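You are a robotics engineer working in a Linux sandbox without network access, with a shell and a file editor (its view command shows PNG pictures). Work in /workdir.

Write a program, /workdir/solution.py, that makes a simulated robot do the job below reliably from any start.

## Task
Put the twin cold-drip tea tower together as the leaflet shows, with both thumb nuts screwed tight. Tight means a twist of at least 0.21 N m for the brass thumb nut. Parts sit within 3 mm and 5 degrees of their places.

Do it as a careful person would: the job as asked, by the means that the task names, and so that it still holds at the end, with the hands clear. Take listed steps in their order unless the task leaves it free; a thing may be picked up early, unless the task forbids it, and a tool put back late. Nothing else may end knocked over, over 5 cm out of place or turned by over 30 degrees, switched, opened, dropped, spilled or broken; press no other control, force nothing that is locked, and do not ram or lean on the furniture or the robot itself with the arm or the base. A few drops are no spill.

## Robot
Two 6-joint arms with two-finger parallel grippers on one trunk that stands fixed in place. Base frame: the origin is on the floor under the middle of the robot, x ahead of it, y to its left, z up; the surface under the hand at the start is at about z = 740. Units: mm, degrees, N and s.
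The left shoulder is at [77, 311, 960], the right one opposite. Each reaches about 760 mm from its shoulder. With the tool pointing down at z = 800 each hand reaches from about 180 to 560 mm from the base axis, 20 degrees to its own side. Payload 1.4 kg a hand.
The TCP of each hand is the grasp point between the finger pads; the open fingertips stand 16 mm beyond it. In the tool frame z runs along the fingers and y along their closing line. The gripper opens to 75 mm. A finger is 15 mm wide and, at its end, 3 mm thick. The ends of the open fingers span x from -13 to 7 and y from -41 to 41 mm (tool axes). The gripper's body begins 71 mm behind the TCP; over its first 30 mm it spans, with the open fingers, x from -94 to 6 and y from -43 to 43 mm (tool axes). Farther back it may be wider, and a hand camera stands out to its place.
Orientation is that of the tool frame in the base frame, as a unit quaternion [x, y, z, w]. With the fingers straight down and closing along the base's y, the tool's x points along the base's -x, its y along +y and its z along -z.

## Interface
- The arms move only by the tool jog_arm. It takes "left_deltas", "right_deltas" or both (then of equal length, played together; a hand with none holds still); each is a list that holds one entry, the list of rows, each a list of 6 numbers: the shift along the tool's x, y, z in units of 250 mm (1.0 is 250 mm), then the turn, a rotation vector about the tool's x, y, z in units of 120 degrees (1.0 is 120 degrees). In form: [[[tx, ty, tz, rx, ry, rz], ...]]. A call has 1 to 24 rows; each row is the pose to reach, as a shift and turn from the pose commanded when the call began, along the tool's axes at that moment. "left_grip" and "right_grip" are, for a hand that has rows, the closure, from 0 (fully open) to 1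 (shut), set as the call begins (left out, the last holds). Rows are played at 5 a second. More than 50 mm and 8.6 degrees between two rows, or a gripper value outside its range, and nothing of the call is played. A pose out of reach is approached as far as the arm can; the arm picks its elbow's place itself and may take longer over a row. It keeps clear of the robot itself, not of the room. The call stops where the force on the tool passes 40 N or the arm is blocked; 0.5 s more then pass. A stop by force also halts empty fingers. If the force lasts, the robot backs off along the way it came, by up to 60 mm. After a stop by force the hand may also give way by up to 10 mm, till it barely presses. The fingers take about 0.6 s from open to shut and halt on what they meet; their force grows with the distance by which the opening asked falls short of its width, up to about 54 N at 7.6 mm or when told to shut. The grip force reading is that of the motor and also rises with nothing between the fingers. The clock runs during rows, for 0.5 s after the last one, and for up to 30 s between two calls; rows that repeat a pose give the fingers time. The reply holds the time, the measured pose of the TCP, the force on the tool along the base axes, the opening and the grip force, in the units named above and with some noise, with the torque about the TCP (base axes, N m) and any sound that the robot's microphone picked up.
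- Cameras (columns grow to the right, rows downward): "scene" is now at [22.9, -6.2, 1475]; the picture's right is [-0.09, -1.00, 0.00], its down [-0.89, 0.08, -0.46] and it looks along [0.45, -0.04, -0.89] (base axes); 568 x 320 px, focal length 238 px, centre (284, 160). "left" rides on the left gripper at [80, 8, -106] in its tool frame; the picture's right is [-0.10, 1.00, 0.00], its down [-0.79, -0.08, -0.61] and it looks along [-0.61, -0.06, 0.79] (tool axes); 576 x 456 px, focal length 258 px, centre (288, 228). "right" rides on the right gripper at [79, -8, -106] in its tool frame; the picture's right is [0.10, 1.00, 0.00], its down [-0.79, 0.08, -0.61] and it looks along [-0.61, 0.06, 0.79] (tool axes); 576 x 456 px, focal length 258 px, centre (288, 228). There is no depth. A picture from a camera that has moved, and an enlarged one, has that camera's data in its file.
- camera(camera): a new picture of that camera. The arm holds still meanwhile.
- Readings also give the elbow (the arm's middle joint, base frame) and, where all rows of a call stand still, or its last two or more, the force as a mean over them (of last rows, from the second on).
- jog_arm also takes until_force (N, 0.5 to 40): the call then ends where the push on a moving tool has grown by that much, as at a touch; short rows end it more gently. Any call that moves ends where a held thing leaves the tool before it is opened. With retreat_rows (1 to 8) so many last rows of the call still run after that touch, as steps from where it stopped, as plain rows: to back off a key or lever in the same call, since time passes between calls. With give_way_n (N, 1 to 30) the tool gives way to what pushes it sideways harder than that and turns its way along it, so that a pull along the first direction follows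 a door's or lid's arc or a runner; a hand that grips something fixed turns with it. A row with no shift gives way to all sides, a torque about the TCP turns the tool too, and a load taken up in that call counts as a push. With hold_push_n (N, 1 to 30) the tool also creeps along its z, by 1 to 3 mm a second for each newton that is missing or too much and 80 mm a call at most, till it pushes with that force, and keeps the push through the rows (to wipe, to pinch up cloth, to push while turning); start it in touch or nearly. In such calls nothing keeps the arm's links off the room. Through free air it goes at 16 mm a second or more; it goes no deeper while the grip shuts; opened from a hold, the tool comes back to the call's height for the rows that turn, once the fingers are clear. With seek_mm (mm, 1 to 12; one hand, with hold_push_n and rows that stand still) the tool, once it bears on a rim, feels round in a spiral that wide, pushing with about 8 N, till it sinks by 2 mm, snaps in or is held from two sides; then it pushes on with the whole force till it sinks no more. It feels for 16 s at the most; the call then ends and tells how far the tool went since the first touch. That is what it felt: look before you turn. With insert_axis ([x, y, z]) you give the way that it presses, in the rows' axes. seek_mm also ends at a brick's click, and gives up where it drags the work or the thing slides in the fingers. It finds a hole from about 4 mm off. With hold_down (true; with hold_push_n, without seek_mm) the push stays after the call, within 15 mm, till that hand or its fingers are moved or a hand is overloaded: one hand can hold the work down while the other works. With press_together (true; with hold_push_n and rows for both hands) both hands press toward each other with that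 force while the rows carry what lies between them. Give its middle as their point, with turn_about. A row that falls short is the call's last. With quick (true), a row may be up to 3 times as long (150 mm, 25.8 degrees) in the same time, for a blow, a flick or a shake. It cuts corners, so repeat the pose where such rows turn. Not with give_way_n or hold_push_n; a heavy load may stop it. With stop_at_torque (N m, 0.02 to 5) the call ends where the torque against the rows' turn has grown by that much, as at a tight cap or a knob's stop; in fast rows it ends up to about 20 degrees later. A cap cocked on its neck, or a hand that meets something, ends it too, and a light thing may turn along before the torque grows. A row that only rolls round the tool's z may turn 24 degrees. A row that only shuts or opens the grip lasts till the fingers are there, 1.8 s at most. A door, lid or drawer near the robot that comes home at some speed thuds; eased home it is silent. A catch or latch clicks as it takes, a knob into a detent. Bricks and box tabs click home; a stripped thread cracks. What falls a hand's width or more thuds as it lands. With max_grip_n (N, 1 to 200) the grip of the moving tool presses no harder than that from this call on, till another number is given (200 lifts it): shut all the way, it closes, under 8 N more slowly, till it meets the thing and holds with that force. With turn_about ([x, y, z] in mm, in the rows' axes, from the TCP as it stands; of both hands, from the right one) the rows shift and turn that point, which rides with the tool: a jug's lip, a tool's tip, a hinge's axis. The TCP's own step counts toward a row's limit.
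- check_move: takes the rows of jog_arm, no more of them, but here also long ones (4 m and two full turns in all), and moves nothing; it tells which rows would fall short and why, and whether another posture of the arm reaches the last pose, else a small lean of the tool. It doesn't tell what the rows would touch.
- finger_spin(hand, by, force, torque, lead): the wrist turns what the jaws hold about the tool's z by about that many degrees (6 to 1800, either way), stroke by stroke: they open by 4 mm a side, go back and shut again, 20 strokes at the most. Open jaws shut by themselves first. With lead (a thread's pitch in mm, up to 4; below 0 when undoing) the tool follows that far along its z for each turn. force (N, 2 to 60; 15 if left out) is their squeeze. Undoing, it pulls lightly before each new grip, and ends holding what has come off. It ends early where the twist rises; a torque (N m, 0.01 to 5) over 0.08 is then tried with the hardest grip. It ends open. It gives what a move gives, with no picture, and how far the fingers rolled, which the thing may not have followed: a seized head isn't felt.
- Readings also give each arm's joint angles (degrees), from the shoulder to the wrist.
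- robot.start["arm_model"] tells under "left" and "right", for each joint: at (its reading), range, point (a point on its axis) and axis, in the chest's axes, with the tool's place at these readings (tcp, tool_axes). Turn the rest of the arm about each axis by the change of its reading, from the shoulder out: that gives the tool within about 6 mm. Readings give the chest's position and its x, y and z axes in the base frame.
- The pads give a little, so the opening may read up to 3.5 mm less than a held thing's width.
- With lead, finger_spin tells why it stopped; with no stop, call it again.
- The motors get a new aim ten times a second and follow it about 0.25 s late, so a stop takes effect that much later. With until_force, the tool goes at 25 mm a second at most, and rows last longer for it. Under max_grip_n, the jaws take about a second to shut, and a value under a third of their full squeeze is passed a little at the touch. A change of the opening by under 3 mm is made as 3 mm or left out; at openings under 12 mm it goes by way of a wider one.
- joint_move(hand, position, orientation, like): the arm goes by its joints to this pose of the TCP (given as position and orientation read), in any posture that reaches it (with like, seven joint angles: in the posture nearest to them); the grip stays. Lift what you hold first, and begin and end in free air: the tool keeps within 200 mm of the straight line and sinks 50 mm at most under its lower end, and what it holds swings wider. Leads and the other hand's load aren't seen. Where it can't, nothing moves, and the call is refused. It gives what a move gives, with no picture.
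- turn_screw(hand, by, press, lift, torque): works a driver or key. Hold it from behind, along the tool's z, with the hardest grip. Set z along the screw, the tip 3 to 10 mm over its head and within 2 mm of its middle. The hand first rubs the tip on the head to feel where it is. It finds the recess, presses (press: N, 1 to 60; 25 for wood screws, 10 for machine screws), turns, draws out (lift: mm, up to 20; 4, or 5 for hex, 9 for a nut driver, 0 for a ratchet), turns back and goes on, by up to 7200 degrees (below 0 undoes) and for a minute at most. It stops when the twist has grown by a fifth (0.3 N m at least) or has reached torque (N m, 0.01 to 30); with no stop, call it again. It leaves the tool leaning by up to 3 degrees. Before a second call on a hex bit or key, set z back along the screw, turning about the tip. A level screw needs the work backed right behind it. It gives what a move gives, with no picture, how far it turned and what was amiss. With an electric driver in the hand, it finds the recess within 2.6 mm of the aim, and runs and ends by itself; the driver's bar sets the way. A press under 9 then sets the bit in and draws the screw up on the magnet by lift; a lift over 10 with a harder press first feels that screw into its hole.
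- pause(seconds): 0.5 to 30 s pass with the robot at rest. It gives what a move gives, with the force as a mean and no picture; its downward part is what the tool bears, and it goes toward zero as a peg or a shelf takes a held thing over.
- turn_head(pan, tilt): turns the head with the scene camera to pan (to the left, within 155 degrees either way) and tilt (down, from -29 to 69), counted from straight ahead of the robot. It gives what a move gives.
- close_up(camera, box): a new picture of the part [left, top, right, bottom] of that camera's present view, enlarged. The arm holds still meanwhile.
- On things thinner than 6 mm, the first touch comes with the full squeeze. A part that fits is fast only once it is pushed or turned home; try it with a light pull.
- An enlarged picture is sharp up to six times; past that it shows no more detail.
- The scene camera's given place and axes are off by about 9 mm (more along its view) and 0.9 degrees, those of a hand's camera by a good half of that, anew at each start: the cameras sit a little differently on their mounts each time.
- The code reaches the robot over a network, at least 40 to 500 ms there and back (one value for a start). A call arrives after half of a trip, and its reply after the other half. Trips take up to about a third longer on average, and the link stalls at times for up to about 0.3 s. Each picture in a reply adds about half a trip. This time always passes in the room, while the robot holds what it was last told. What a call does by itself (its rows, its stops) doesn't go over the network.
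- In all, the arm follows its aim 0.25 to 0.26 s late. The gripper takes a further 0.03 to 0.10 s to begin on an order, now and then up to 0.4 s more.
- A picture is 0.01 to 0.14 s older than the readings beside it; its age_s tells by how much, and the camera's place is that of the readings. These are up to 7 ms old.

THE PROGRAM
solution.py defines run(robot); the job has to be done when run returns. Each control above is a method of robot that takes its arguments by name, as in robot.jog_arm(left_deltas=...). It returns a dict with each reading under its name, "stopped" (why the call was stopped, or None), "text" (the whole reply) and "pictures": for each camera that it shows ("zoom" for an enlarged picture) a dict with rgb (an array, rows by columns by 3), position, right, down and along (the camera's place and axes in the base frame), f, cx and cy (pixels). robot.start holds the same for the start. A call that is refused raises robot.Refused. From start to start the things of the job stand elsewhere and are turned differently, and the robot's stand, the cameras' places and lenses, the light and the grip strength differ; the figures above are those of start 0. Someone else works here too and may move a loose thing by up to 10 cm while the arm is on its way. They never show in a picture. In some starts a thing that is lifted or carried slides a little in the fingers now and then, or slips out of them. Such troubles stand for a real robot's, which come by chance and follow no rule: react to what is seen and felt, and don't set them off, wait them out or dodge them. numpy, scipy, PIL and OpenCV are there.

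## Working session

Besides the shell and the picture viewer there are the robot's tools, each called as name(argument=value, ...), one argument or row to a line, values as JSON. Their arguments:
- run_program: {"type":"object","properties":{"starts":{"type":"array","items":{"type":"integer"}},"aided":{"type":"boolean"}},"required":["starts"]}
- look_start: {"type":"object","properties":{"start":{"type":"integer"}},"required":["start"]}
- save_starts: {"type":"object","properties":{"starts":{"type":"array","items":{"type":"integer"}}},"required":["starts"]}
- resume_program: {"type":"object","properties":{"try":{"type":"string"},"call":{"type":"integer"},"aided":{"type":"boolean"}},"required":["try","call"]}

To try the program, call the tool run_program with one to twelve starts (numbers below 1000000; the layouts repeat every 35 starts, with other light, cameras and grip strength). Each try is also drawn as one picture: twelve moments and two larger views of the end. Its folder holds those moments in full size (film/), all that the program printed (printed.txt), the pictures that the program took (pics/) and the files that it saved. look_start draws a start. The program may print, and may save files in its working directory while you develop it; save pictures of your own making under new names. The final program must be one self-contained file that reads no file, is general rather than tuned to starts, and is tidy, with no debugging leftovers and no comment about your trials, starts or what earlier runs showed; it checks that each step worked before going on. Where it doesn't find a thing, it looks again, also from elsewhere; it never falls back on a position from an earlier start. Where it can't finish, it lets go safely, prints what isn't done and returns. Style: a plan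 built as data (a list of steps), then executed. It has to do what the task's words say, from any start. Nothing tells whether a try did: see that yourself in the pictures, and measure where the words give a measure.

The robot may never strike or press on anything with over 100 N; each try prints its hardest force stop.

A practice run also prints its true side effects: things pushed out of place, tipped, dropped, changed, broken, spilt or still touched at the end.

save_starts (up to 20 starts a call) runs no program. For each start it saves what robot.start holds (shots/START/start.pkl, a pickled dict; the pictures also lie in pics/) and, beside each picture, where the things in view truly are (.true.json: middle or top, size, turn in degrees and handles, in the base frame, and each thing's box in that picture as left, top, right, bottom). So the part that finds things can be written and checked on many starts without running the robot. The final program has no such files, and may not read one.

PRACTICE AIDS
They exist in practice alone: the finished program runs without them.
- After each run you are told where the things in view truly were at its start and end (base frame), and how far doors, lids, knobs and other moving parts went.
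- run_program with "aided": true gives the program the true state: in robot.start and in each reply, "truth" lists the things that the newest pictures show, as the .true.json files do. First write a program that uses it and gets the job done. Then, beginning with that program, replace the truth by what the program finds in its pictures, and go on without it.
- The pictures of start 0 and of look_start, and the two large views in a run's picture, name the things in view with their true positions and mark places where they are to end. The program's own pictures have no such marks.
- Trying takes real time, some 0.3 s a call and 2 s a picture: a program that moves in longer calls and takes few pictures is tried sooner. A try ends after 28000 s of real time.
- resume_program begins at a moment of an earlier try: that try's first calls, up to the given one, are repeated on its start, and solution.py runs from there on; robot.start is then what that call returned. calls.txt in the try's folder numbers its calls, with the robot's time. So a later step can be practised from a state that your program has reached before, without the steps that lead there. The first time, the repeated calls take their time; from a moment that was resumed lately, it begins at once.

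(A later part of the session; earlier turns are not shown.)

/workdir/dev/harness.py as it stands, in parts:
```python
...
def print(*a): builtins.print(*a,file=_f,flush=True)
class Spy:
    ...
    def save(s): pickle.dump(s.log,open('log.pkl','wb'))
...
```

run_program(
  starts=[468,469,470,471,472,473,474,475,476,477],
)

```text
start 468: the program ran to its end; ended at 2409 s after 1098 calls; force stops 0; side effects: none; picture: runs/046_start468/film.png
truly, at the start (base frame, mm): slate tower base middle [321.0, -54.0, 872.0], turned -39.0 degrees; walnut shelf middle [189.0, 239.0, 758.0], turned -84.0 degrees; walnut shelf middle [278.0, 249.0, 758.0], turned -84.0 degrees; bamboo spacer middle [386.0, 317.0, 798.0], turned -96.0 degrees; bamboo spacer middle [373.0, 198.0, 798.0], turned -96.0 degrees; glass flask middle [308.0, -251.0, 779.0], turned 141.0 degrees; amber leaf chamber middle [330.0, -511.0, 776.0], turned -90.0 degrees; steel filter middle [183.0, -269.0, 774.0], turned 70.0 degrees; blue water tank middle [323.0, -382.0, 774.0], turned 93.0 degrees; walnut lid middle [245.0, -516.0, 749.0], turned -27.0 degrees; bamboo spacer middle [380.0, 257.0, 798.0], turned -96.0 degrees; bamboo spacer middle [367.0, 138.0, 798.0], turned -96.0 degrees; glass flask middle [242.0, -383.0, 779.0], turned -137.0 degrees; blue water tank middle [499.0, -415.0, 786.0], turned -90.0 degrees; walnut lid middle [558.0, -254.0, 749.0], turned 161.0 degrees; drip needle middle [427.0, 132.0, 790.0], turned -96.0 degrees
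truly, at the end (base frame, mm): slate tower base middle [321.0, -53.0, 872.0], turned -39.0 degrees; walnut shelf middle [321.0, -53.0, 980.0], turned -38.0 degrees; walnut shelf middle [321.0, -53.0, 868.0], turned -39.0 degrees; bamboo spacer middle [234.0, 17.0, 812.0], turned -143.0 degrees; bamboo spacer middle [408.0, -124.0, 924.0], turned -143.0 degrees; glass flask middle [357.0, -81.0, 796.0], turned -168.0 degrees; amber leaf chamber middle [356.0, -81.0, 890.0], turned 21.0 degrees; steel filter middle [285.0, -24.0, 913.0], turned 2.0 degrees; blue water tank middle [285.0, -24.0, 1012.0], turned -16.0 degrees; walnut lid middle [355.0, -83.0, 1060.0], turned 111.0 degrees; drip needle middle [285.0, -27.0, 1040.0], turned -175.0 degrees; bamboo spacer middle [234.0, 16.0, 924.0], turned -173.0 degrees; bamboo spacer middle [408.0, -123.0, 812.0], turned -144.0 degrees; glass flask middle [286.0, -25.0, 796.0], turned -102.0 degrees; amber leaf chamber middle [286.0, -24.0, 890.0], turned -17.0 degrees; steel filter middle [355.0, -81.0, 913.0], turned 9.0 degrees
fit part: filter at 45 mm along, 139 mm up: the filter is not seated
fit part: shelf at 0 mm along, 234 mm up: no hand can take the shelf or shift it
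fit part: shelf at 0 mm along, 234 mm up: the left arm fell short
The tower is built and both nuts are tight.

start 469: the program ran to its end; ended at 2109 s after 1071 calls; force stops 0; side effects: none; picture: runs/046_start469/film.png
truly, at the start (base frame, mm): slate tower base middle [350.0, -140.0, 872.0], turned -90.0 degrees; walnut shelf middle [269.0, 188.0, 758.0], turned -84.0 degrees; walnut shelf middle [359.0, 197.0, 758.0], turned -84.0 degrees; bamboo spacer middle [453.0, 274.0, 798.0], turned -93.0 degrees; bamboo spacer middle [447.0, 154.0, 798.0], turned -93.0 degrees; glass flask middle [518.0, -385.0, 779.0], turned -92.0 degrees; amber leaf chamber middle [573.0, -468.0, 776.0], turned 82.0 degrees; steel filter middle [181.0, -287.0, 774.0], turned -133.0 degrees; blue water tank middle [504.0, -290.0, 786.0], turned 102.0 degrees; walnut lid middle [227.0, -443.0, 749.0], turned -151.0 degrees; drip needle middle [507.0, 151.0, 790.0], turned -93.0 degrees; bamboo spacer middle [450.0, 214.0, 798.0], turned -93.0 degrees; bamboo spacer middle [444.0, 94.0, 798.0], turned -93.0 degrees; glass flask middle [324.0, -422.0, 779.0], turned 62.0 degrees; amber leaf chamber middle [488.0, -518.0, 776.0], turned 72.0 degrees; steel filter middle [199.0, -108.0, 774.0], turned -165.0 degrees
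truly, at the end (base frame, mm): slate tower base middle [350.0, -140.0, 872.0], turned -90.0 degrees; walnut shelf middle [349.0, -140.0, 868.0], turned -90.0 degrees; walnut shelf middle [350.0, -140.0, 980.0], turned -90.0 degrees; bamboo spacer middle [349.0, -252.0, 924.0], turned -164.0 degrees; bamboo spacer middle [350.0, -28.0, 812.0], turned -134.0 degrees; glass flask middle [349.0, -96.0, 796.0], turned -62.0 degrees; amber leaf chamber middle [350.0, -186.0, 890.0], turned 89.0 degrees; steel filter middle [351.0, -95.0, 913.0], turned -119.0 degrees; blue water tank middle [348.0, -96.0, 1012.0], turned 102.0 degrees; walnut lid middle [350.0, -186.0, 1060.0], turned -151.0 degrees; drip needle middle [350.0, -186.0, 1040.0], turned -163.0 degrees; bamboo spacer middle [349.0, -28.0, 924.0], turned -149.0 degrees; bamboo spacer middle [349.0, -252.0, 812.0], turned -60.0 degrees; glass flask middle [350.0, -186.0, 796.0], turned 104.0 degrees; amber leaf chamber middle [350.0, -96.0, 890.0], turned 163.0 degrees; steel filter middle [350.0, -184.0, 913.0], turned -106.0 degrees
fit part: chamber at -45 mm along, 114 mm up: the chamber has moved
fit part: nut at -112 mm along, 254 mm up: stopped in row 7 (left hand): the held thing left the tool; the commanded pose is now the measured one
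fit part: lid at -45 mm along, 311 mm up: the lid is not seated
The tower is built and both nuts are tight.

start 470: the program ran to its end; ended at 2420 s after 1239 calls; force stops 0; side effects: none; picture: runs/046_start470/film.png
truly, at the start (base frame, mm): slate tower base middle [450.0, -90.0, 872.0], turned -90.0 degrees; walnut shelf middle [277.0, 228.0, 758.0], turned -96.0 degrees; walnut shelf middle [366.0, 219.0, 758.0], turned -96.0 degrees; bamboo spacer middle [451.0, 322.0, 798.0], turned -87.0 degrees; bamboo spacer middle [458.0, 202.0, 798.0], turned -87.0 degrees; glass flask middle [279.0, -269.0, 779.0], turned 94.0 degrees; steel filter middle [297.0, -9.0, 774.0], turned -102.0 degrees; blue water tank middle [610.0, -56.0, 786.0], turned -21.0 degrees; walnut lid middle [297.0, -429.0, 749.0], turned -13.0 degrees; drip needle middle [518.0, 206.0, 790.0], turned -87.0 degrees; bamboo spacer middle [455.0, 262.0, 798.0], turned -87.0 degrees; bamboo spacer middle [462.0, 142.0, 798.0], turned -87.0 degrees; glass flask middle [406.0, -292.0, 779.0], turned -119.0 degrees; steel filter middle [301.0, -133.0, 774.0], turned 77.0 degrees; blue water tank middle [619.0, -275.0, 786.0], turned -77.0 degrees; walnut lid middle [405.0, -448.0, 749.0], turned -45.0 degrees
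truly, at the end (base frame, mm): slate tower base middle [450.0, -90.0, 872.0], turned -90.0 degrees; walnut shelf middle [449.0, -90.0, 868.0], turned -90.0 degrees; walnut shelf middle [449.0, -90.0, 980.0], turned -90.0 degrees; bamboo spacer middle [449.0, -202.0, 924.0], turned -134.0 degrees; bamboo spacer middle [449.0, 22.0, 812.0], turned -120.0 degrees; glass flask middle [449.0, -134.0, 796.0], turned 109.0 degrees; amber leaf chamber middle [449.0, -134.0, 890.0], turned -30.0 degrees; steel filter middle [450.0, -46.0, 913.0], turned -147.0 degrees; blue water tank middle [449.0, -134.0, 1012.0], turned 12.0 degrees; walnut lid middle [448.0, -134.0, 1060.0], turned 74.0 degrees; drip needle middle [448.0, -134.0, 1040.0], turned -85.0 degrees; bamboo spacer middle [450.0, 22.0, 924.0], turned -150.0 degrees; bamboo spacer middle [449.0, -202.0, 812.0], turned -106.0 degrees; glass flask middle [450.0, -45.0, 796.0], turned -89.0 degrees; amber leaf chamber middle [450.0, -45.0, 890.0], turned 120.0 degrees; steel filter middle [450.0, -134.0, 913.0], turned 31.0 degrees
bring forward: table: stopped in row 5 (left hand): the held thing left the tool; the commanded pose is now the measured one
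screw tight: nut at 112 mm along, 246 mm up: the fingers missed the nut
fit part: lid at 45 mm along, 311 mm up: the lid is not seated
fit part: needle at 45 mm along, 253 mm up: the needle is not seated
fit part: needle at 45 mm along, 253 mm up: the needle is not seated
The tower is built and both nuts are tight.

start 471: the program ran to its end; ended at 2068 s after 1014 calls; force stops 0; side effects: none; picture: runs/046_start471/film.png
truly, at the start (base frame, mm): slate tower base middle [355.0, -81.0, 872.0], turned -84.0 degrees; walnut shelf middle [215.0, 213.0, 758.0], turned -91.0 degrees; walnut shelf middle [305.0, 211.0, 758.0], turned -91.0 degrees; bamboo spacer middle [424.0, 331.0, 798.0], turned -87.0 degrees; bamboo spacer middle [429.0, 212.0, 798.0], turned -87.0 degrees; glass flask middle [225.0, -68.0, 779.0], turned -30.0 degrees; amber leaf chamber middle [501.0, -335.0, 776.0], turned -20.0 degrees; steel filter middle [335.0, -267.0, 774.0], turned -153.0 degrees; blue water tank middle [295.0, -543.0, 786.0], turned 26.0 degrees; walnut lid middle [198.0, -549.0, 749.0], turned 105.0 degrees; bamboo spacer middle [426.0, 271.0, 798.0], turned -87.0 degrees; bamboo spacer middle [432.0, 152.0, 798.0], turned -87.0 degrees; glass flask middle [470.0, -605.0, 779.0], turned -92.0 degrees; amber leaf chamber middle [291.0, -430.0, 776.0], turned 21.0 degrees; steel filter middle [186.0, -250.0, 774.0], turned -64.0 degrees; blue water tank middle [487.0, -182.0, 786.0], turned 142.0 degrees
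truly, at the end (base frame, mm): slate tower base middle [355.0, -81.0, 872.0], turned -84.0 degrees; walnut shelf middle [355.0, -80.0, 980.0], turned -84.0 degrees; walnut shelf middle [355.0, -81.0, 868.0], turned -84.0 degrees; bamboo spacer middle [344.0, 31.0, 924.0], turned -158.0 degrees; bamboo spacer middle [343.0, 31.0, 812.0], turned -128.0 degrees; glass flask middle [349.0, -36.0, 796.0], turned -144.0 degrees; amber leaf chamber middle [360.0, -125.0, 890.0], turned -14.0 degrees; steel filter middle [360.0, -125.0, 913.0], turned 169.0 degrees; blue water tank middle [349.0, -35.0, 1012.0], turned -178.0 degrees; walnut lid middle [359.0, -126.0, 1060.0], turned -113.0 degrees; drip needle middle [349.0, -36.0, 1040.0], turned -160.0 degrees; bamboo spacer middle [367.0, -191.0, 924.0], turned -162.0 degrees; bamboo spacer middle [367.0, -192.0, 812.0], turned -143.0 degrees; glass flask middle [359.0, -124.0, 796.0], turned -11.0 degrees; amber leaf chamber middle [350.0, -35.0, 890.0], turned 132.0 degrees; steel filter middle [350.0, -35.0, 913.0], turned 106.0 degrees
fit part: flask at -45 mm along, 17 mm up: the flask is not where it was
fit part: lid at 45 mm along, 311 mm up: the lid is not seated
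The tower is built and both nuts are tight.

start 472: the program ran to its end; ended at 2228 s after 1108 calls; force stops 0; side effects: none; picture: runs/046_start472/film.png
truly, at the start (base frame, mm): slate tower base middle [458.0, 9.0, 872.0], turned -87.0 degrees; walnut shelf middle [279.0, 335.0, 758.0], turned -81.0 degrees; walnut shelf middle [368.0, 349.0, 758.0], turned -81.0 degrees; bamboo spacer middle [462.0, 391.0, 798.0], turned -89.0 degrees; bamboo spacer middle [464.0, 271.0, 798.0], turned -89.0 degrees; glass flask middle [311.0, -123.0, 779.0], turned -149.0 degrees; amber leaf chamber middle [684.0, -355.0, 776.0], turned 83.0 degrees; steel filter middle [435.0, -189.0, 774.0], turned -118.0 degrees; blue water tank middle [284.0, -16.0, 786.0], turned 26.0 degrees; walnut lid middle [337.0, -256.0, 749.0], turned -81.0 degrees; bamboo spacer middle [463.0, 331.0, 798.0], turned -89.0 degrees; bamboo spacer middle [465.0, 211.0, 798.0], turned -89.0 degrees; glass flask middle [594.0, -12.0, 779.0], turned -35.0 degrees; amber leaf chamber middle [257.0, -434.0, 776.0], turned -13.0 degrees; steel filter middle [302.0, -513.0, 774.0], turned 22.0 degrees; blue water tank middle [634.0, -264.0, 786.0], turned 72.0 degrees
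truly, at the end (base frame, mm): slate tower base middle [458.0, 9.0, 872.0], turned -87.0 degrees; walnut shelf middle [458.0, 9.0, 980.0], turned -87.0 degrees; walnut shelf middle [458.0, 9.0, 868.0], turned -87.0 degrees; bamboo spacer middle [452.0, 121.0, 924.0], turned -146.0 degrees; bamboo spacer middle [452.0, 121.0, 812.0], turned -116.0 degrees; glass flask middle [455.0, 53.0, 796.0], turned -176.0 degrees; amber leaf chamber middle [455.0, 54.0, 890.0], turned 101.0 degrees; blue water tank middle [456.0, 53.0, 1012.0], turned 91.0 degrees; walnut lid middle [460.0, -36.0, 1060.0], turned -32.0 degrees; drip needle middle [460.0, -36.0, 1040.0], turned -86.0 degrees; bamboo spacer middle [464.0, -102.0, 924.0], turned -161.0 degrees; bamboo spacer middle [464.0, -102.0, 812.0], turned -129.0 degrees; glass flask middle [460.0, -35.0, 796.0], turned -61.0 degrees; amber leaf chamber middle [460.0, -36.0, 890.0], turned 50.0 degrees; blue water tank middle [459.0, -35.0, 1012.0], turned 106.0 degrees; walnut lid middle [454.0, 54.0, 1060.0], turned 92.0 degrees
fit part: lid at -45 mm along, 311 mm up: the lid is not seated
fit part: lid at 45 mm along, 311 mm up: the lid is not seated
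fit part: needle at 45 mm along, 253 mm up: the needle is not seated
The tower is built and both nuts are tight.

start 473: the program ran to its end; ended at 1999 s after 1003 calls; force stops 0; side effects: none; picture: runs/046_start473/film.png
truly, at the start (base frame, mm): slate tower base middle [421.0, 3.0, 872.0], turned -159.0 degrees; walnut shelf middle [240.0, 266.0, 758.0], turned -95.0 degrees; walnut shelf middle [329.0, 258.0, 758.0], turned -95.0 degrees; bamboo spacer middle [486.0, 373.0, 798.0], turned -104.0 degrees; bamboo spacer middle [457.0, 256.0, 798.0], turned -104.0 degrees; glass flask middle [344.0, -501.0, 779.0], turned 100.0 degrees; amber leaf chamber middle [229.0, -160.0, 776.0], turned 92.0 degrees; steel filter middle [555.0, -182.0, 774.0], turned -167.0 degrees; blue water tank middle [392.0, -222.0, 786.0], turned -13.0 degrees; walnut lid middle [236.0, -331.0, 749.0], turned -133.0 degrees; drip needle middle [515.0, 242.0, 790.0], turned -104.0 degrees; bamboo spacer middle [471.0, 314.0, 798.0], turned -104.0 degrees; bamboo spacer middle [442.0, 198.0, 798.0], turned -104.0 degrees; glass flask middle [345.0, -320.0, 779.0], turned 124.0 degrees; amber leaf chamber middle [423.0, -581.0, 776.0], turned -168.0 degrees; steel filter middle [236.0, -233.0, 774.0], turned 29.0 degrees
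truly, at the end (base frame, mm): slate tower base middle [422.0, 3.0, 872.0], turned -159.0 degrees; walnut shelf middle [421.0, 3.0, 980.0], turned -159.0 degrees; walnut shelf middle [421.0, 3.0, 868.0], turned -159.0 degrees; bamboo spacer middle [317.0, -37.0, 924.0], turned -174.0 degrees; bamboo spacer middle [317.0, -37.0, 812.0], turned -173.0 degrees; glass flask middle [380.0, -13.0, 796.0], turned 105.0 degrees; amber leaf chamber middle [378.0, -13.0, 890.0], turned 37.0 degrees; steel filter middle [462.0, 19.0, 913.0], turned -116.0 degrees; blue water tank middle [379.0, -13.0, 1012.0], turned 52.0 degrees; walnut lid middle [380.0, -14.0, 1060.0], turned 95.0 degrees; drip needle middle [465.0, 18.0, 1040.0], turned -98.0 degrees; bamboo spacer middle [526.0, 43.0, 924.0], turned -114.0 degrees; bamboo spacer middle [526.0, 42.0, 812.0], turned -144.0 degrees; glass flask middle [463.0, 18.0, 796.0], turned 143.0 degrees; amber leaf chamber middle [462.0, 19.0, 890.0], turned -43.0 degrees; blue water tank middle [463.0, 18.0, 1012.0], turned -160.0 degrees
fit part: lid at -45 mm along, 311 mm up: the lid is not seated
The tower is built and both nuts are tight.

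start 474: the program ran to its end; ended at 2006 s after 1006 calls; force stops 0; side effects: none; picture: runs/046_start474/film.png
truly, at the start (base frame, mm): slate tower base middle [440.0, -42.0, 872.0], turned -25.0 degrees; walnut shelf middle [207.0, 211.0, 758.0], turned -90.0 degrees; walnut shelf middle [297.0, 211.0, 758.0], turned -90.0 degrees; bamboo spacer middle [488.0, 355.0, 798.0], turned -115.0 degrees; bamboo spacer middle [437.0, 246.0, 798.0], turned -115.0 degrees; glass flask middle [298.0, -289.0, 779.0], turned 45.0 degrees; amber leaf chamber middle [468.0, -209.0, 776.0], turned -163.0 degrees; steel filter middle [397.0, -351.0, 774.0], turned 170.0 degrees; blue water tank middle [575.0, -346.0, 786.0], turned 92.0 degrees; walnut lid middle [238.0, -491.0, 749.0], turned -72.0 degrees; drip needle middle [492.0, 221.0, 790.0], turned -115.0 degrees; bamboo spacer middle [463.0, 300.0, 798.0], turned -115.0 degrees; bamboo spacer middle [412.0, 191.0, 798.0], turned -115.0 degrees; glass flask middle [378.0, -625.0, 779.0], turned -134.0 degrees; amber leaf chamber middle [383.0, -259.0, 776.0], turned -100.0 degrees; steel filter middle [221.0, -387.0, 774.0], turned -121.0 degrees
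truly, at the end (base frame, mm): slate tower base middle [439.0, -42.0, 872.0], turned -25.0 degrees; walnut shelf middle [440.0, -42.0, 980.0], turned -26.0 degrees; walnut shelf middle [440.0, -42.0, 868.0], turned 155.0 degrees; bamboo spacer middle [540.0, -90.0, 924.0], turned -144.0 degrees; bamboo spacer middle [338.0, 6.0, 812.0], turned -175.0 degrees; glass flask middle [398.0, -22.0, 796.0], turned 65.0 degrees; amber leaf chamber middle [480.0, -61.0, 890.0], turned -128.0 degrees; blue water tank middle [479.0, -62.0, 1012.0], turned 156.0 degrees; walnut lid middle [398.0, -24.0, 1060.0], turned 70.0 degrees; drip needle middle [479.0, -61.0, 1040.0], turned -114.0 degrees; bamboo spacer middle [338.0, 6.0, 924.0], turned -161.0 degrees; bamboo spacer middle [540.0, -90.0, 812.0], turned -101.0 degrees; glass flask middle [478.0, -61.0, 796.0], turned -10.0 degrees; amber leaf chamber middle [399.0, -23.0, 890.0], turned -36.0 degrees; blue water tank middle [399.0, -23.0, 1012.0], turned -98.0 degrees; walnut lid middle [478.0, -62.0, 1060.0], turned 26.0 degrees
fit part: tank at 45 mm along, 226 mm up: stopped in row 6 (right hand): the held thing left the tool; the commanded pose is now the measured one
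The tower is built and both nuts are tight.

start 475: the program ran to its end; ended at 2360 s after 1106 calls; force stops 0; side effects: none; picture: runs/046_start475/film.png
truly, at the start (base frame, mm): slate tower base middle [490.0, -31.0, 872.0], turned -17.0 degrees; walnut shelf middle [309.0, 215.0, 758.0], turned -89.0 degrees; walnut shelf middle [399.0, 217.0, 758.0], turned -89.0 degrees; bamboo spacer middle [519.0, 311.0, 798.0], turned -97.0 degrees; bamboo spacer middle [506.0, 192.0, 798.0], turned -97.0 degrees; glass flask middle [530.0, -183.0, 779.0], turned -152.0 degrees; amber leaf chamber middle [598.0, -625.0, 776.0], turned -179.0 degrees; steel filter middle [318.0, -393.0, 774.0], turned -90.0 degrees; blue water tank middle [430.0, -621.0, 786.0], turned 108.0 degrees; walnut lid middle [331.0, -554.0, 749.0], turned 71.0 degrees; drip needle middle [565.0, 185.0, 790.0], turned -97.0 degrees; bamboo spacer middle [512.0, 252.0, 798.0], turned -97.0 degrees; bamboo spacer middle [499.0, 132.0, 798.0], turned -97.0 degrees; glass flask middle [367.0, -260.0, 779.0], turned 51.0 degrees; amber leaf chamber middle [602.0, -508.0, 767.0], turned -17.0 degrees; steel filter middle [616.0, -232.0, 774.0], turned 43.0 degrees
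truly, at the end (base frame, mm): slate tower base middle [490.0, -31.0, 872.0], turned -17.0 degrees; walnut shelf middle [490.0, -31.0, 868.0], turned 163.0 degrees; walnut shelf middle [491.0, -32.0, 980.0], turned -17.0 degrees; bamboo spacer middle [384.0, 2.0, 924.0], turned -153.0 degrees; bamboo spacer middle [383.0, 3.0, 812.0], turned -137.0 degrees; blue water tank middle [534.0, -45.0, 1012.0], turned -136.0 degrees; walnut lid middle [446.0, -19.0, 1060.0], turned -156.0 degrees; drip needle middle [532.0, -44.0, 1040.0], turned -106.0 degrees; bamboo spacer middle [597.0, -65.0, 812.0], turned -78.0 degrees; glass flask middle [447.0, -19.0, 796.0], turned 93.0 degrees; blue water tank middle [447.0, -19.0, 1012.0], turned 88.0 degrees; walnut lid middle [533.0, -44.0, 1060.0], turned 71.0 degrees; drip needle middle [446.0, -19.0, 1040.0], turned -137.0 degrees; brass thumb nut middle [597.0, -65.0, 994.0], turned -125.0 degrees; brass thumb nut middle [384.0, 2.0, 994.0], turned -111.0 degrees
fit part: tank at -45 mm along, 226 mm up: the tank is not where it was
fit part: lid at 45 mm along, 311 mm up: the lid is not seated
fit part: needle at 45 mm along, 253 mm up: the needle is not seated
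The tower is built and both nuts are tight.

start 476: the program ran to its end; ended at 2166 s after 1036 calls; force stops 0; side effects: none; picture: runs/046_start476/film.png
truly, at the start (base frame, mm): slate tower base middle [343.0, -34.0, 872.0], turned -89.0 degrees; walnut shelf middle [268.0, 272.0, 758.0], turned -92.0 degrees; walnut shelf middle [545.0, 404.0, 746.0], turned 84.0 degrees; bamboo spacer middle [363.0, 390.0, 798.0], turned -89.0 degrees; bamboo spacer middle [366.0, 270.0, 798.0], turned -89.0 degrees; glass flask middle [213.0, 59.0, 779.0], turned -59.0 degrees; amber leaf chamber middle [471.0, -148.0, 776.0], turned 132.0 degrees; steel filter middle [319.0, -413.0, 774.0], turned 175.0 degrees; blue water tank middle [469.0, -40.0, 786.0], turned 152.0 degrees; walnut lid middle [245.0, -309.0, 749.0], turned -57.0 degrees; drip needle middle [426.0, 271.0, 790.0], turned -89.0 degrees; bamboo spacer middle [365.0, 330.0, 798.0], turned -89.0 degrees; bamboo spacer middle [367.0, 210.0, 798.0], turned -89.0 degrees; glass flask middle [413.0, -558.0, 779.0], turned 19.0 degrees; amber leaf chamber middle [232.0, -451.0, 776.0], turned -175.0 degrees; steel filter middle [193.0, -87.0, 774.0], turned -109.0 degrees
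truly, at the end (base frame, mm): slate tower base middle [343.0, -34.0, 872.0], turned -89.0 degrees; walnut shelf middle [343.0, -34.0, 980.0], turned -89.0 degrees; walnut shelf middle [343.0, -34.0, 868.0], turned -89.0 degrees; bamboo spacer middle [345.0, -146.0, 924.0], turned -150.0 degrees; bamboo spacer middle [345.0, -146.0, 812.0], turned -178.0 degrees; glass flask middle [342.0, 9.0, 796.0], turned -29.0 degrees; amber leaf chamber middle [341.0, 11.0, 890.0], turned 133.0 degrees; steel filter middle [342.0, -81.0, 913.0], turned -80.0 degrees; blue water tank middle [342.0, 12.0, 1012.0], turned -177.0 degrees; walnut lid middle [342.0, 11.0, 1060.0], turned -10.0 degrees; drip needle middle [342.0, 10.0, 1040.0], turned -166.0 degrees; bamboo spacer middle [341.0, 78.0, 924.0], turned -134.0 degrees; bamboo spacer middle [341.0, 77.0, 812.0], turned -133.0 degrees; glass flask middle [343.0, -78.0, 796.0], turned 4.0 degrees; amber leaf chamber middle [343.0, -80.0, 890.0], turned -160.0 degrees; steel filter middle [342.0, 10.0, 913.0], turned -33.0 degrees
The tower is built and both nuts are tight.

start 477: the program ran to its end; ended at 2763 s after 1334 calls; force stops 0; side effects: none; picture: runs/046_start477/film.png
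truly, at the start (base frame, mm): slate tower base middle [328.0, 47.0, 872.0], turned 91.0 degrees; walnut shelf middle [239.0, 342.0, 758.0], turned -85.0 degrees; walnut shelf middle [329.0, 350.0, 758.0], turned -85.0 degrees; bamboo spacer middle [477.0, 492.0, 798.0], turned -107.0 degrees; bamboo spacer middle [442.0, 377.0, 798.0], turned -107.0 degrees; glass flask middle [381.0, -262.0, 779.0], turned 107.0 degrees; amber leaf chamber middle [466.0, -60.0, 776.0], turned -102.0 degrees; steel filter middle [209.0, 54.0, 774.0], turned -112.0 degrees; blue water tank middle [609.0, -382.0, 786.0], turned 155.0 degrees; walnut lid middle [258.0, -315.0, 749.0], turned -91.0 degrees; bamboo spacer middle [460.0, 435.0, 798.0], turned -107.0 degrees; bamboo spacer middle [424.0, 320.0, 798.0], turned -107.0 degrees; glass flask middle [263.0, -173.0, 779.0], turned 88.0 degrees; amber leaf chamber middle [477.0, -508.0, 776.0], turned -71.0 degrees; steel filter middle [227.0, -245.0, 774.0], turned 93.0 degrees; blue water tank middle [459.0, 24.0, 786.0], turned -153.0 degrees
truly, at the end (base frame, mm): slate tower base middle [328.0, 46.0, 872.0], turned 91.0 degrees; walnut shelf middle [329.0, 46.0, 868.0], turned -89.0 degrees; walnut shelf middle [328.0, 46.0, 980.0], turned -90.0 degrees; bamboo spacer middle [327.0, 158.0, 924.0], turned -135.0 degrees; bamboo spacer middle [326.0, 158.0, 812.0], turned -164.0 degrees; glass flask middle [328.0, 91.0, 796.0], turned -163.0 degrees; amber leaf chamber middle [328.0, 1.0, 890.0], turned -132.0 degrees; steel filter middle [327.0, 90.0, 913.0], turned -157.0 degrees; blue water tank middle [327.0, 91.0, 1012.0], turned -100.0 degrees; walnut lid middle [329.0, 1.0, 1060.0], turned -59.0 degrees;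 drip needle middle [328.0, 0.0, 1040.0], turned -104.0 degrees; bamboo spacer middle [330.0, -66.0, 924.0], turned 120.0 degrees; bamboo spacer middle [329.0, -65.0, 812.0], turned 180.0 degrees; glass flask middle [328.0, 3.0, 796.0], turned 104.0 degrees; amber leaf chamber middle [327.0, 92.0, 890.0], turned 95.0 degrees; steel filter middle [328.0, 2.0, 913.0], turned 140.0 degrees
fit part: chamber at 45 mm along, 114 mm up: the chamber is not where it was
fit part: chamber at 45 mm along, 114 mm up: stopped in row 4 (right hand): the held thing left the tool; the commanded pose is now the measured one
fit part: nut at -112 mm along, 254 mm up: stopped in row 6 (left hand): the held thing left the tool; the commanded pose is now the measured one
fit part: nut at 112 mm along, 254 mm up: stopped in row 7 (left hand): the held thing left the tool; the commanded pose is now the measured one
fit part: nut at 112 mm along, 254 mm up: the nut is not where it was
fit part: nut at 112 mm along, 254 mm up: the nut is not where it was
fit part: nut at 112 mm along, 254 mm up: the nut is not where it was
fit part: nut at 112 mm along, 254 mm up: the nut is not where it was
fit part: nut at 112 mm along, 254 mm up: no hand can take the nut to its place
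fit part: nut at 112 mm along, 254 mm up: no hand can take the nut to its place
fit part: nut at 112 mm along, 254 mm up: the nut is not where it was
fit part: nut at 112 mm along, 254 mm up: the nut is not where it was
fit part: nut at 112 mm along, 254 mm up: the nut is not where it was
fit part: nut at 112 mm along, 254 mm up: the nut is not where it was
fit part: nut at 112 mm along, 254 mm up: the nut is not where it was
fit part: nut at 112 mm along, 254 mm up: the nut is not where it was
fit part: nut at 112 mm along, 254 mm up: no hand can take the nut to its place
fit part: lid at -45 mm along, 311 mm up: the lid is not seated
The tower is built and both nuts are tight.
```

```bash
cd /workdir; cat > /tmp/chk.py <<'E'
import numpy as np
D={
468:((321,-53,-39),"sh 321 -53;sh 321 -53;sp 234 17;sp 408 -124;fl 357 -81;ch 356 -81;fi 285 -24;ta 285 -24;li 355 -83;ne 285 -27;sp 234 16;sp 408 -123;fl 286 -25;ch 286 -24;fi 355 -81"),
469:((350,-140,-90),"sh 349 -140;sh 350 -140;sp 349 -252;sp 350 -28;fl 349 -96;ch 350 -186;fi 351 -95;ta 348 -96;li 350 -186;ne 350 -186;sp 349 -28;sp 349 -252;fl 350 -186;ch 350 -96;fi 350 -184"),
470:((450,-90,-90),"sh 449 -90;sh 449 -90;sp 449 -202;sp 449 22;fl 449 -134;ch 449 -134;fi 450 -46;ta 449 -134;li 448 -134;ne 448 -134;sp 450 22;sp 449 -202;fl 450 -45;ch 450 -45;fi 450 -134"),
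471:((355,-81,-84),"sh 355 -80;sh 355 -81;sp 344 31;sp 343 31;fl 349 -36;ch 360 -125;fi 360 -125;ta 349 -35;li 359 -126;ne 349 -36;sp 367 -191;sp 367 -192;fl 359 -124;ch 350 -35;fi 350 -35"),
472:((458,9,-87),"sh 458 9;sh 458 9;sp 452 121;sp 452 121;fl 455 53;ch 455 54;ta 456 53;li 460 -36;ne 460 -36;sp 464 -102;sp 464 -102;fl 460 -35;ch 460 -36;ta 459 -35;li 454 54"),
473:((422,3,-159),"sh 421 3;sh 421 3;sp 317 -37;sp 317 -37;fl 380 -13;ch 378 -13;fi 462 19;ta 379 -13;li 380 -14;ne 465 18;sp 526 43;sp 526 42;fl 463 18;ch 462 19;ta 463 18"),
474:((439,-42,-25),"sh 440 -42;sh 440 -42;sp 540 -90;sp 338 6;fl 398 -22;ch 480 -61;ta 479 -62;li 398 -24;ne 479 -61;sp 338 6;sp 540 -90;fl 478 -61;ch 399 -23;ta 399 -23;li 478 -62"),
475:((490,-31,-17),"sh 490 -31;sh 491 -32;sp 384 2;sp 383 3;ta 534 -45;li 446 -19;ne 532 -44;sp 597 -65;fl 447 -19;ta 447 -19;li 533 -44;ne 446 -19;nu 597 -65;nu 384 2"),
476:((343,-34,-89),"sh 343 -34;sh 343 -34;sp 345 -146;sp 345 -146;fl 342 9;ch 341 11;fi 342 -81;ta 342 12;li 342 11;ne 342 10;sp 341 78;sp 341 77;fl 343 -78;ch 343 -80;fi 342 10"),
477:((328,46,91),"sh 329 46;sh 328 46;sp 327 158;sp 326 158;fl 328 91;ch 328 1;fi 327 90;ta 327 91;li 329 1;ne 328 0;sp 330 -66;sp 329 -65;fl 328 3;ch 327 92;fi 328 2")}
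for s,((x,y,a),t) in D.items():
    u=np.array([np.cos(np.radians(a)),np.sin(np.radians(a))]);r=[]
    for e in t.split(';'):
        k,px,py=e.split();p=np.array([float(px)-x,float(py)-y]);d={'sh':0,'sp':112,'nu':112}.get(k,45)
        r.append((round(min(np.linalg.norm(p-d*u),np.linalg.norm(p+d*u)),1),k))
    print(s,[(float(a),b) for a,b in sorted(r)[::-1][:3]])
E
python3 /tmp/chk.py; python3 - <<'E'
from PIL import Image,ImageDraw
import glob
S=Image.new('RGB',(5*380,2*400))
for k,s in enumerate(range(468,478)):
    im=Image.open(sorted(glob.glob(f'/workdir/runs/046_start{s}/film/11_*'))[0]).convert('RGB')
    c=im.crop((225,75,415,275)).resize((380,400),Image.LANCZOS);ImageDraw.Draw(c).text((4,4),str(s),fill='yellow')
    S.paste(c,(k%5*380,k//5*400))
S.save('/tmp/ends.png')
E
cmp solution.py runs/046_start477/solution.py && echo same
```

```text
468 [(2.5, 'ne'), (1.9, 'li'), (1.5, 'sp')]
469 [(2.2, 'ta'), (1.4, 'fl'), (1.0, 'sp')]
470 [(2.2, 'ne'), (2.2, 'li'), (1.4, 'ta')]
471 [(1.9, 'fl'), (1.8, 'ta'), (1.4, 'sp')]
472 [(1.6, 'ta'), (1.6, 'li'), (1.1, 'fl')]
473 [(2.0, 'fi'), (2.0, 'ch'), (2.0, 'ch')]
474 [(2.0, 'li'), (1.8, 'fl'), (1.3, 'ta')]
475 [(1.5, 'ne'), (1.5, 'li'), (1.4, 'sh')]
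476 [(2.7, 'fi'), (2.0, 'fl'), (1.3, 'fl')]
477 [(2.1, 'fl'), (1.4, 'sp'), (1.3, 'ne')]
same
```

View /tmp/ends.png

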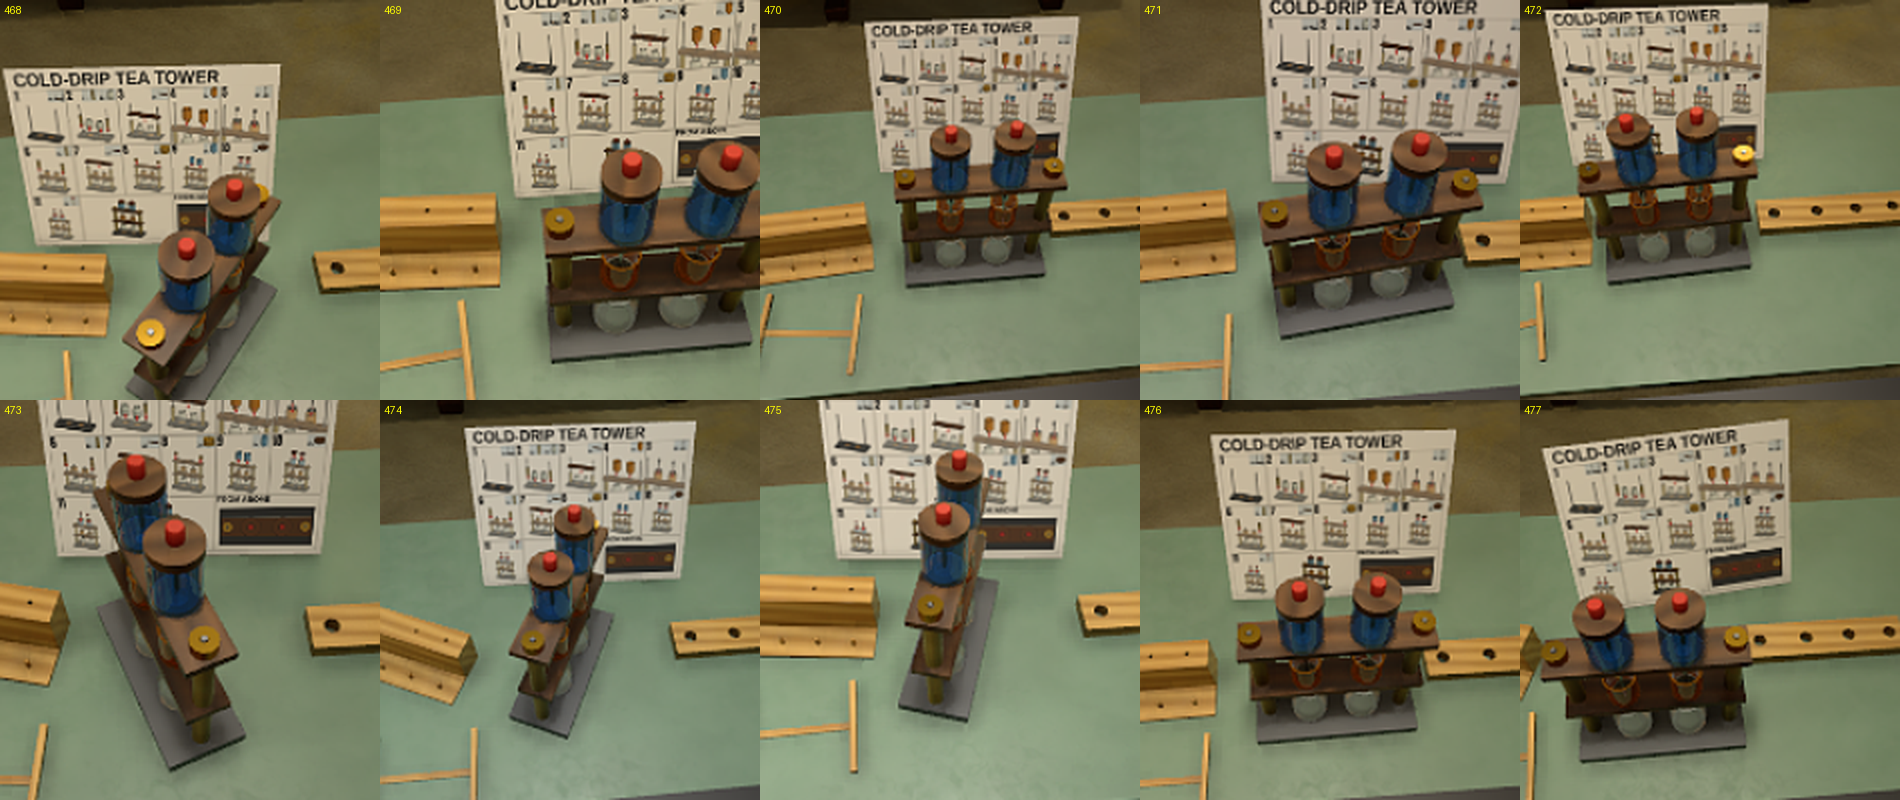

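View /workdir/runs/046_start477/film.png

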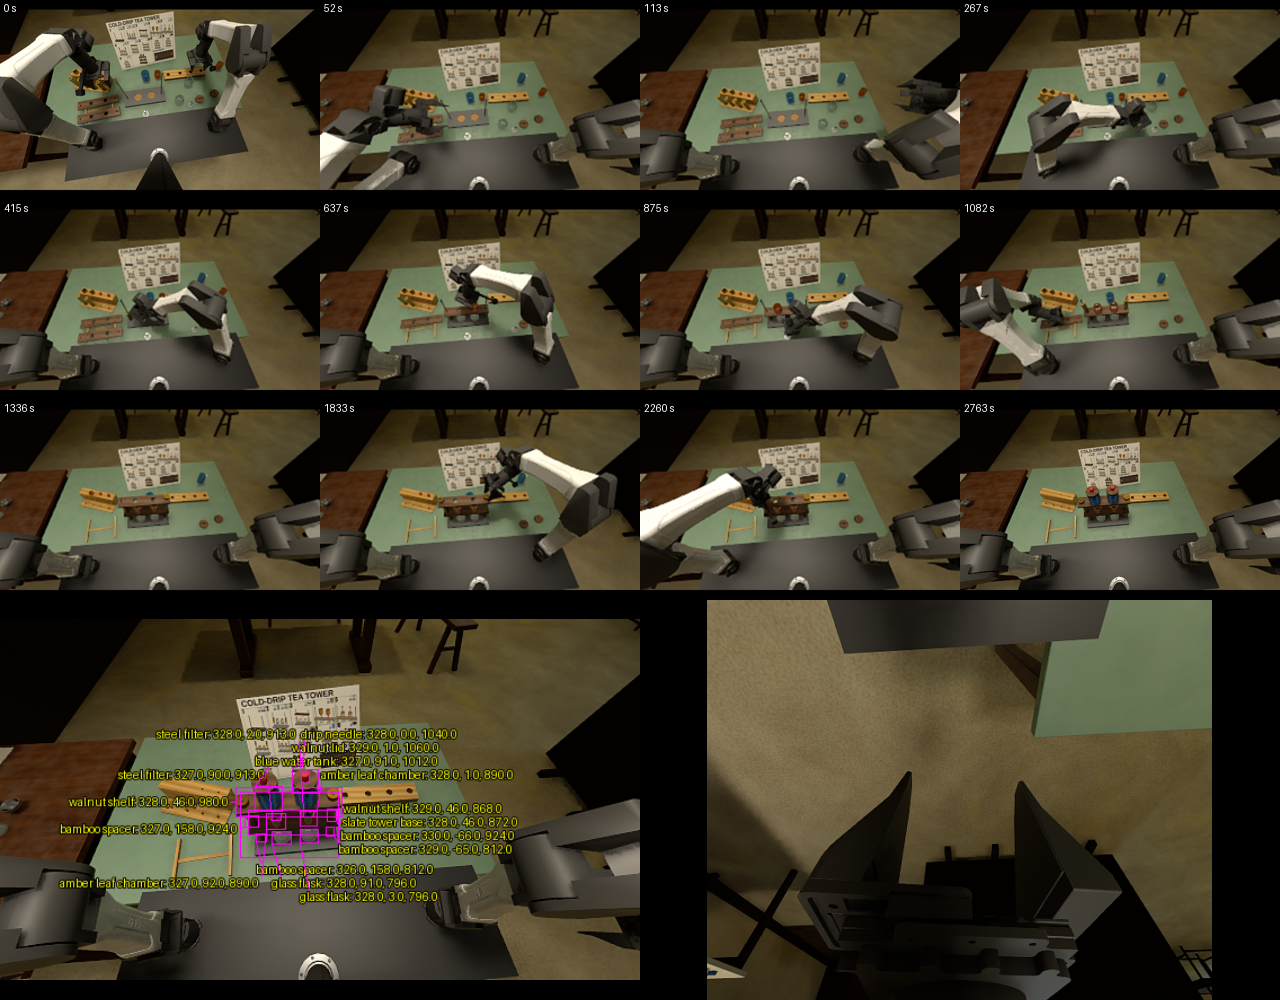

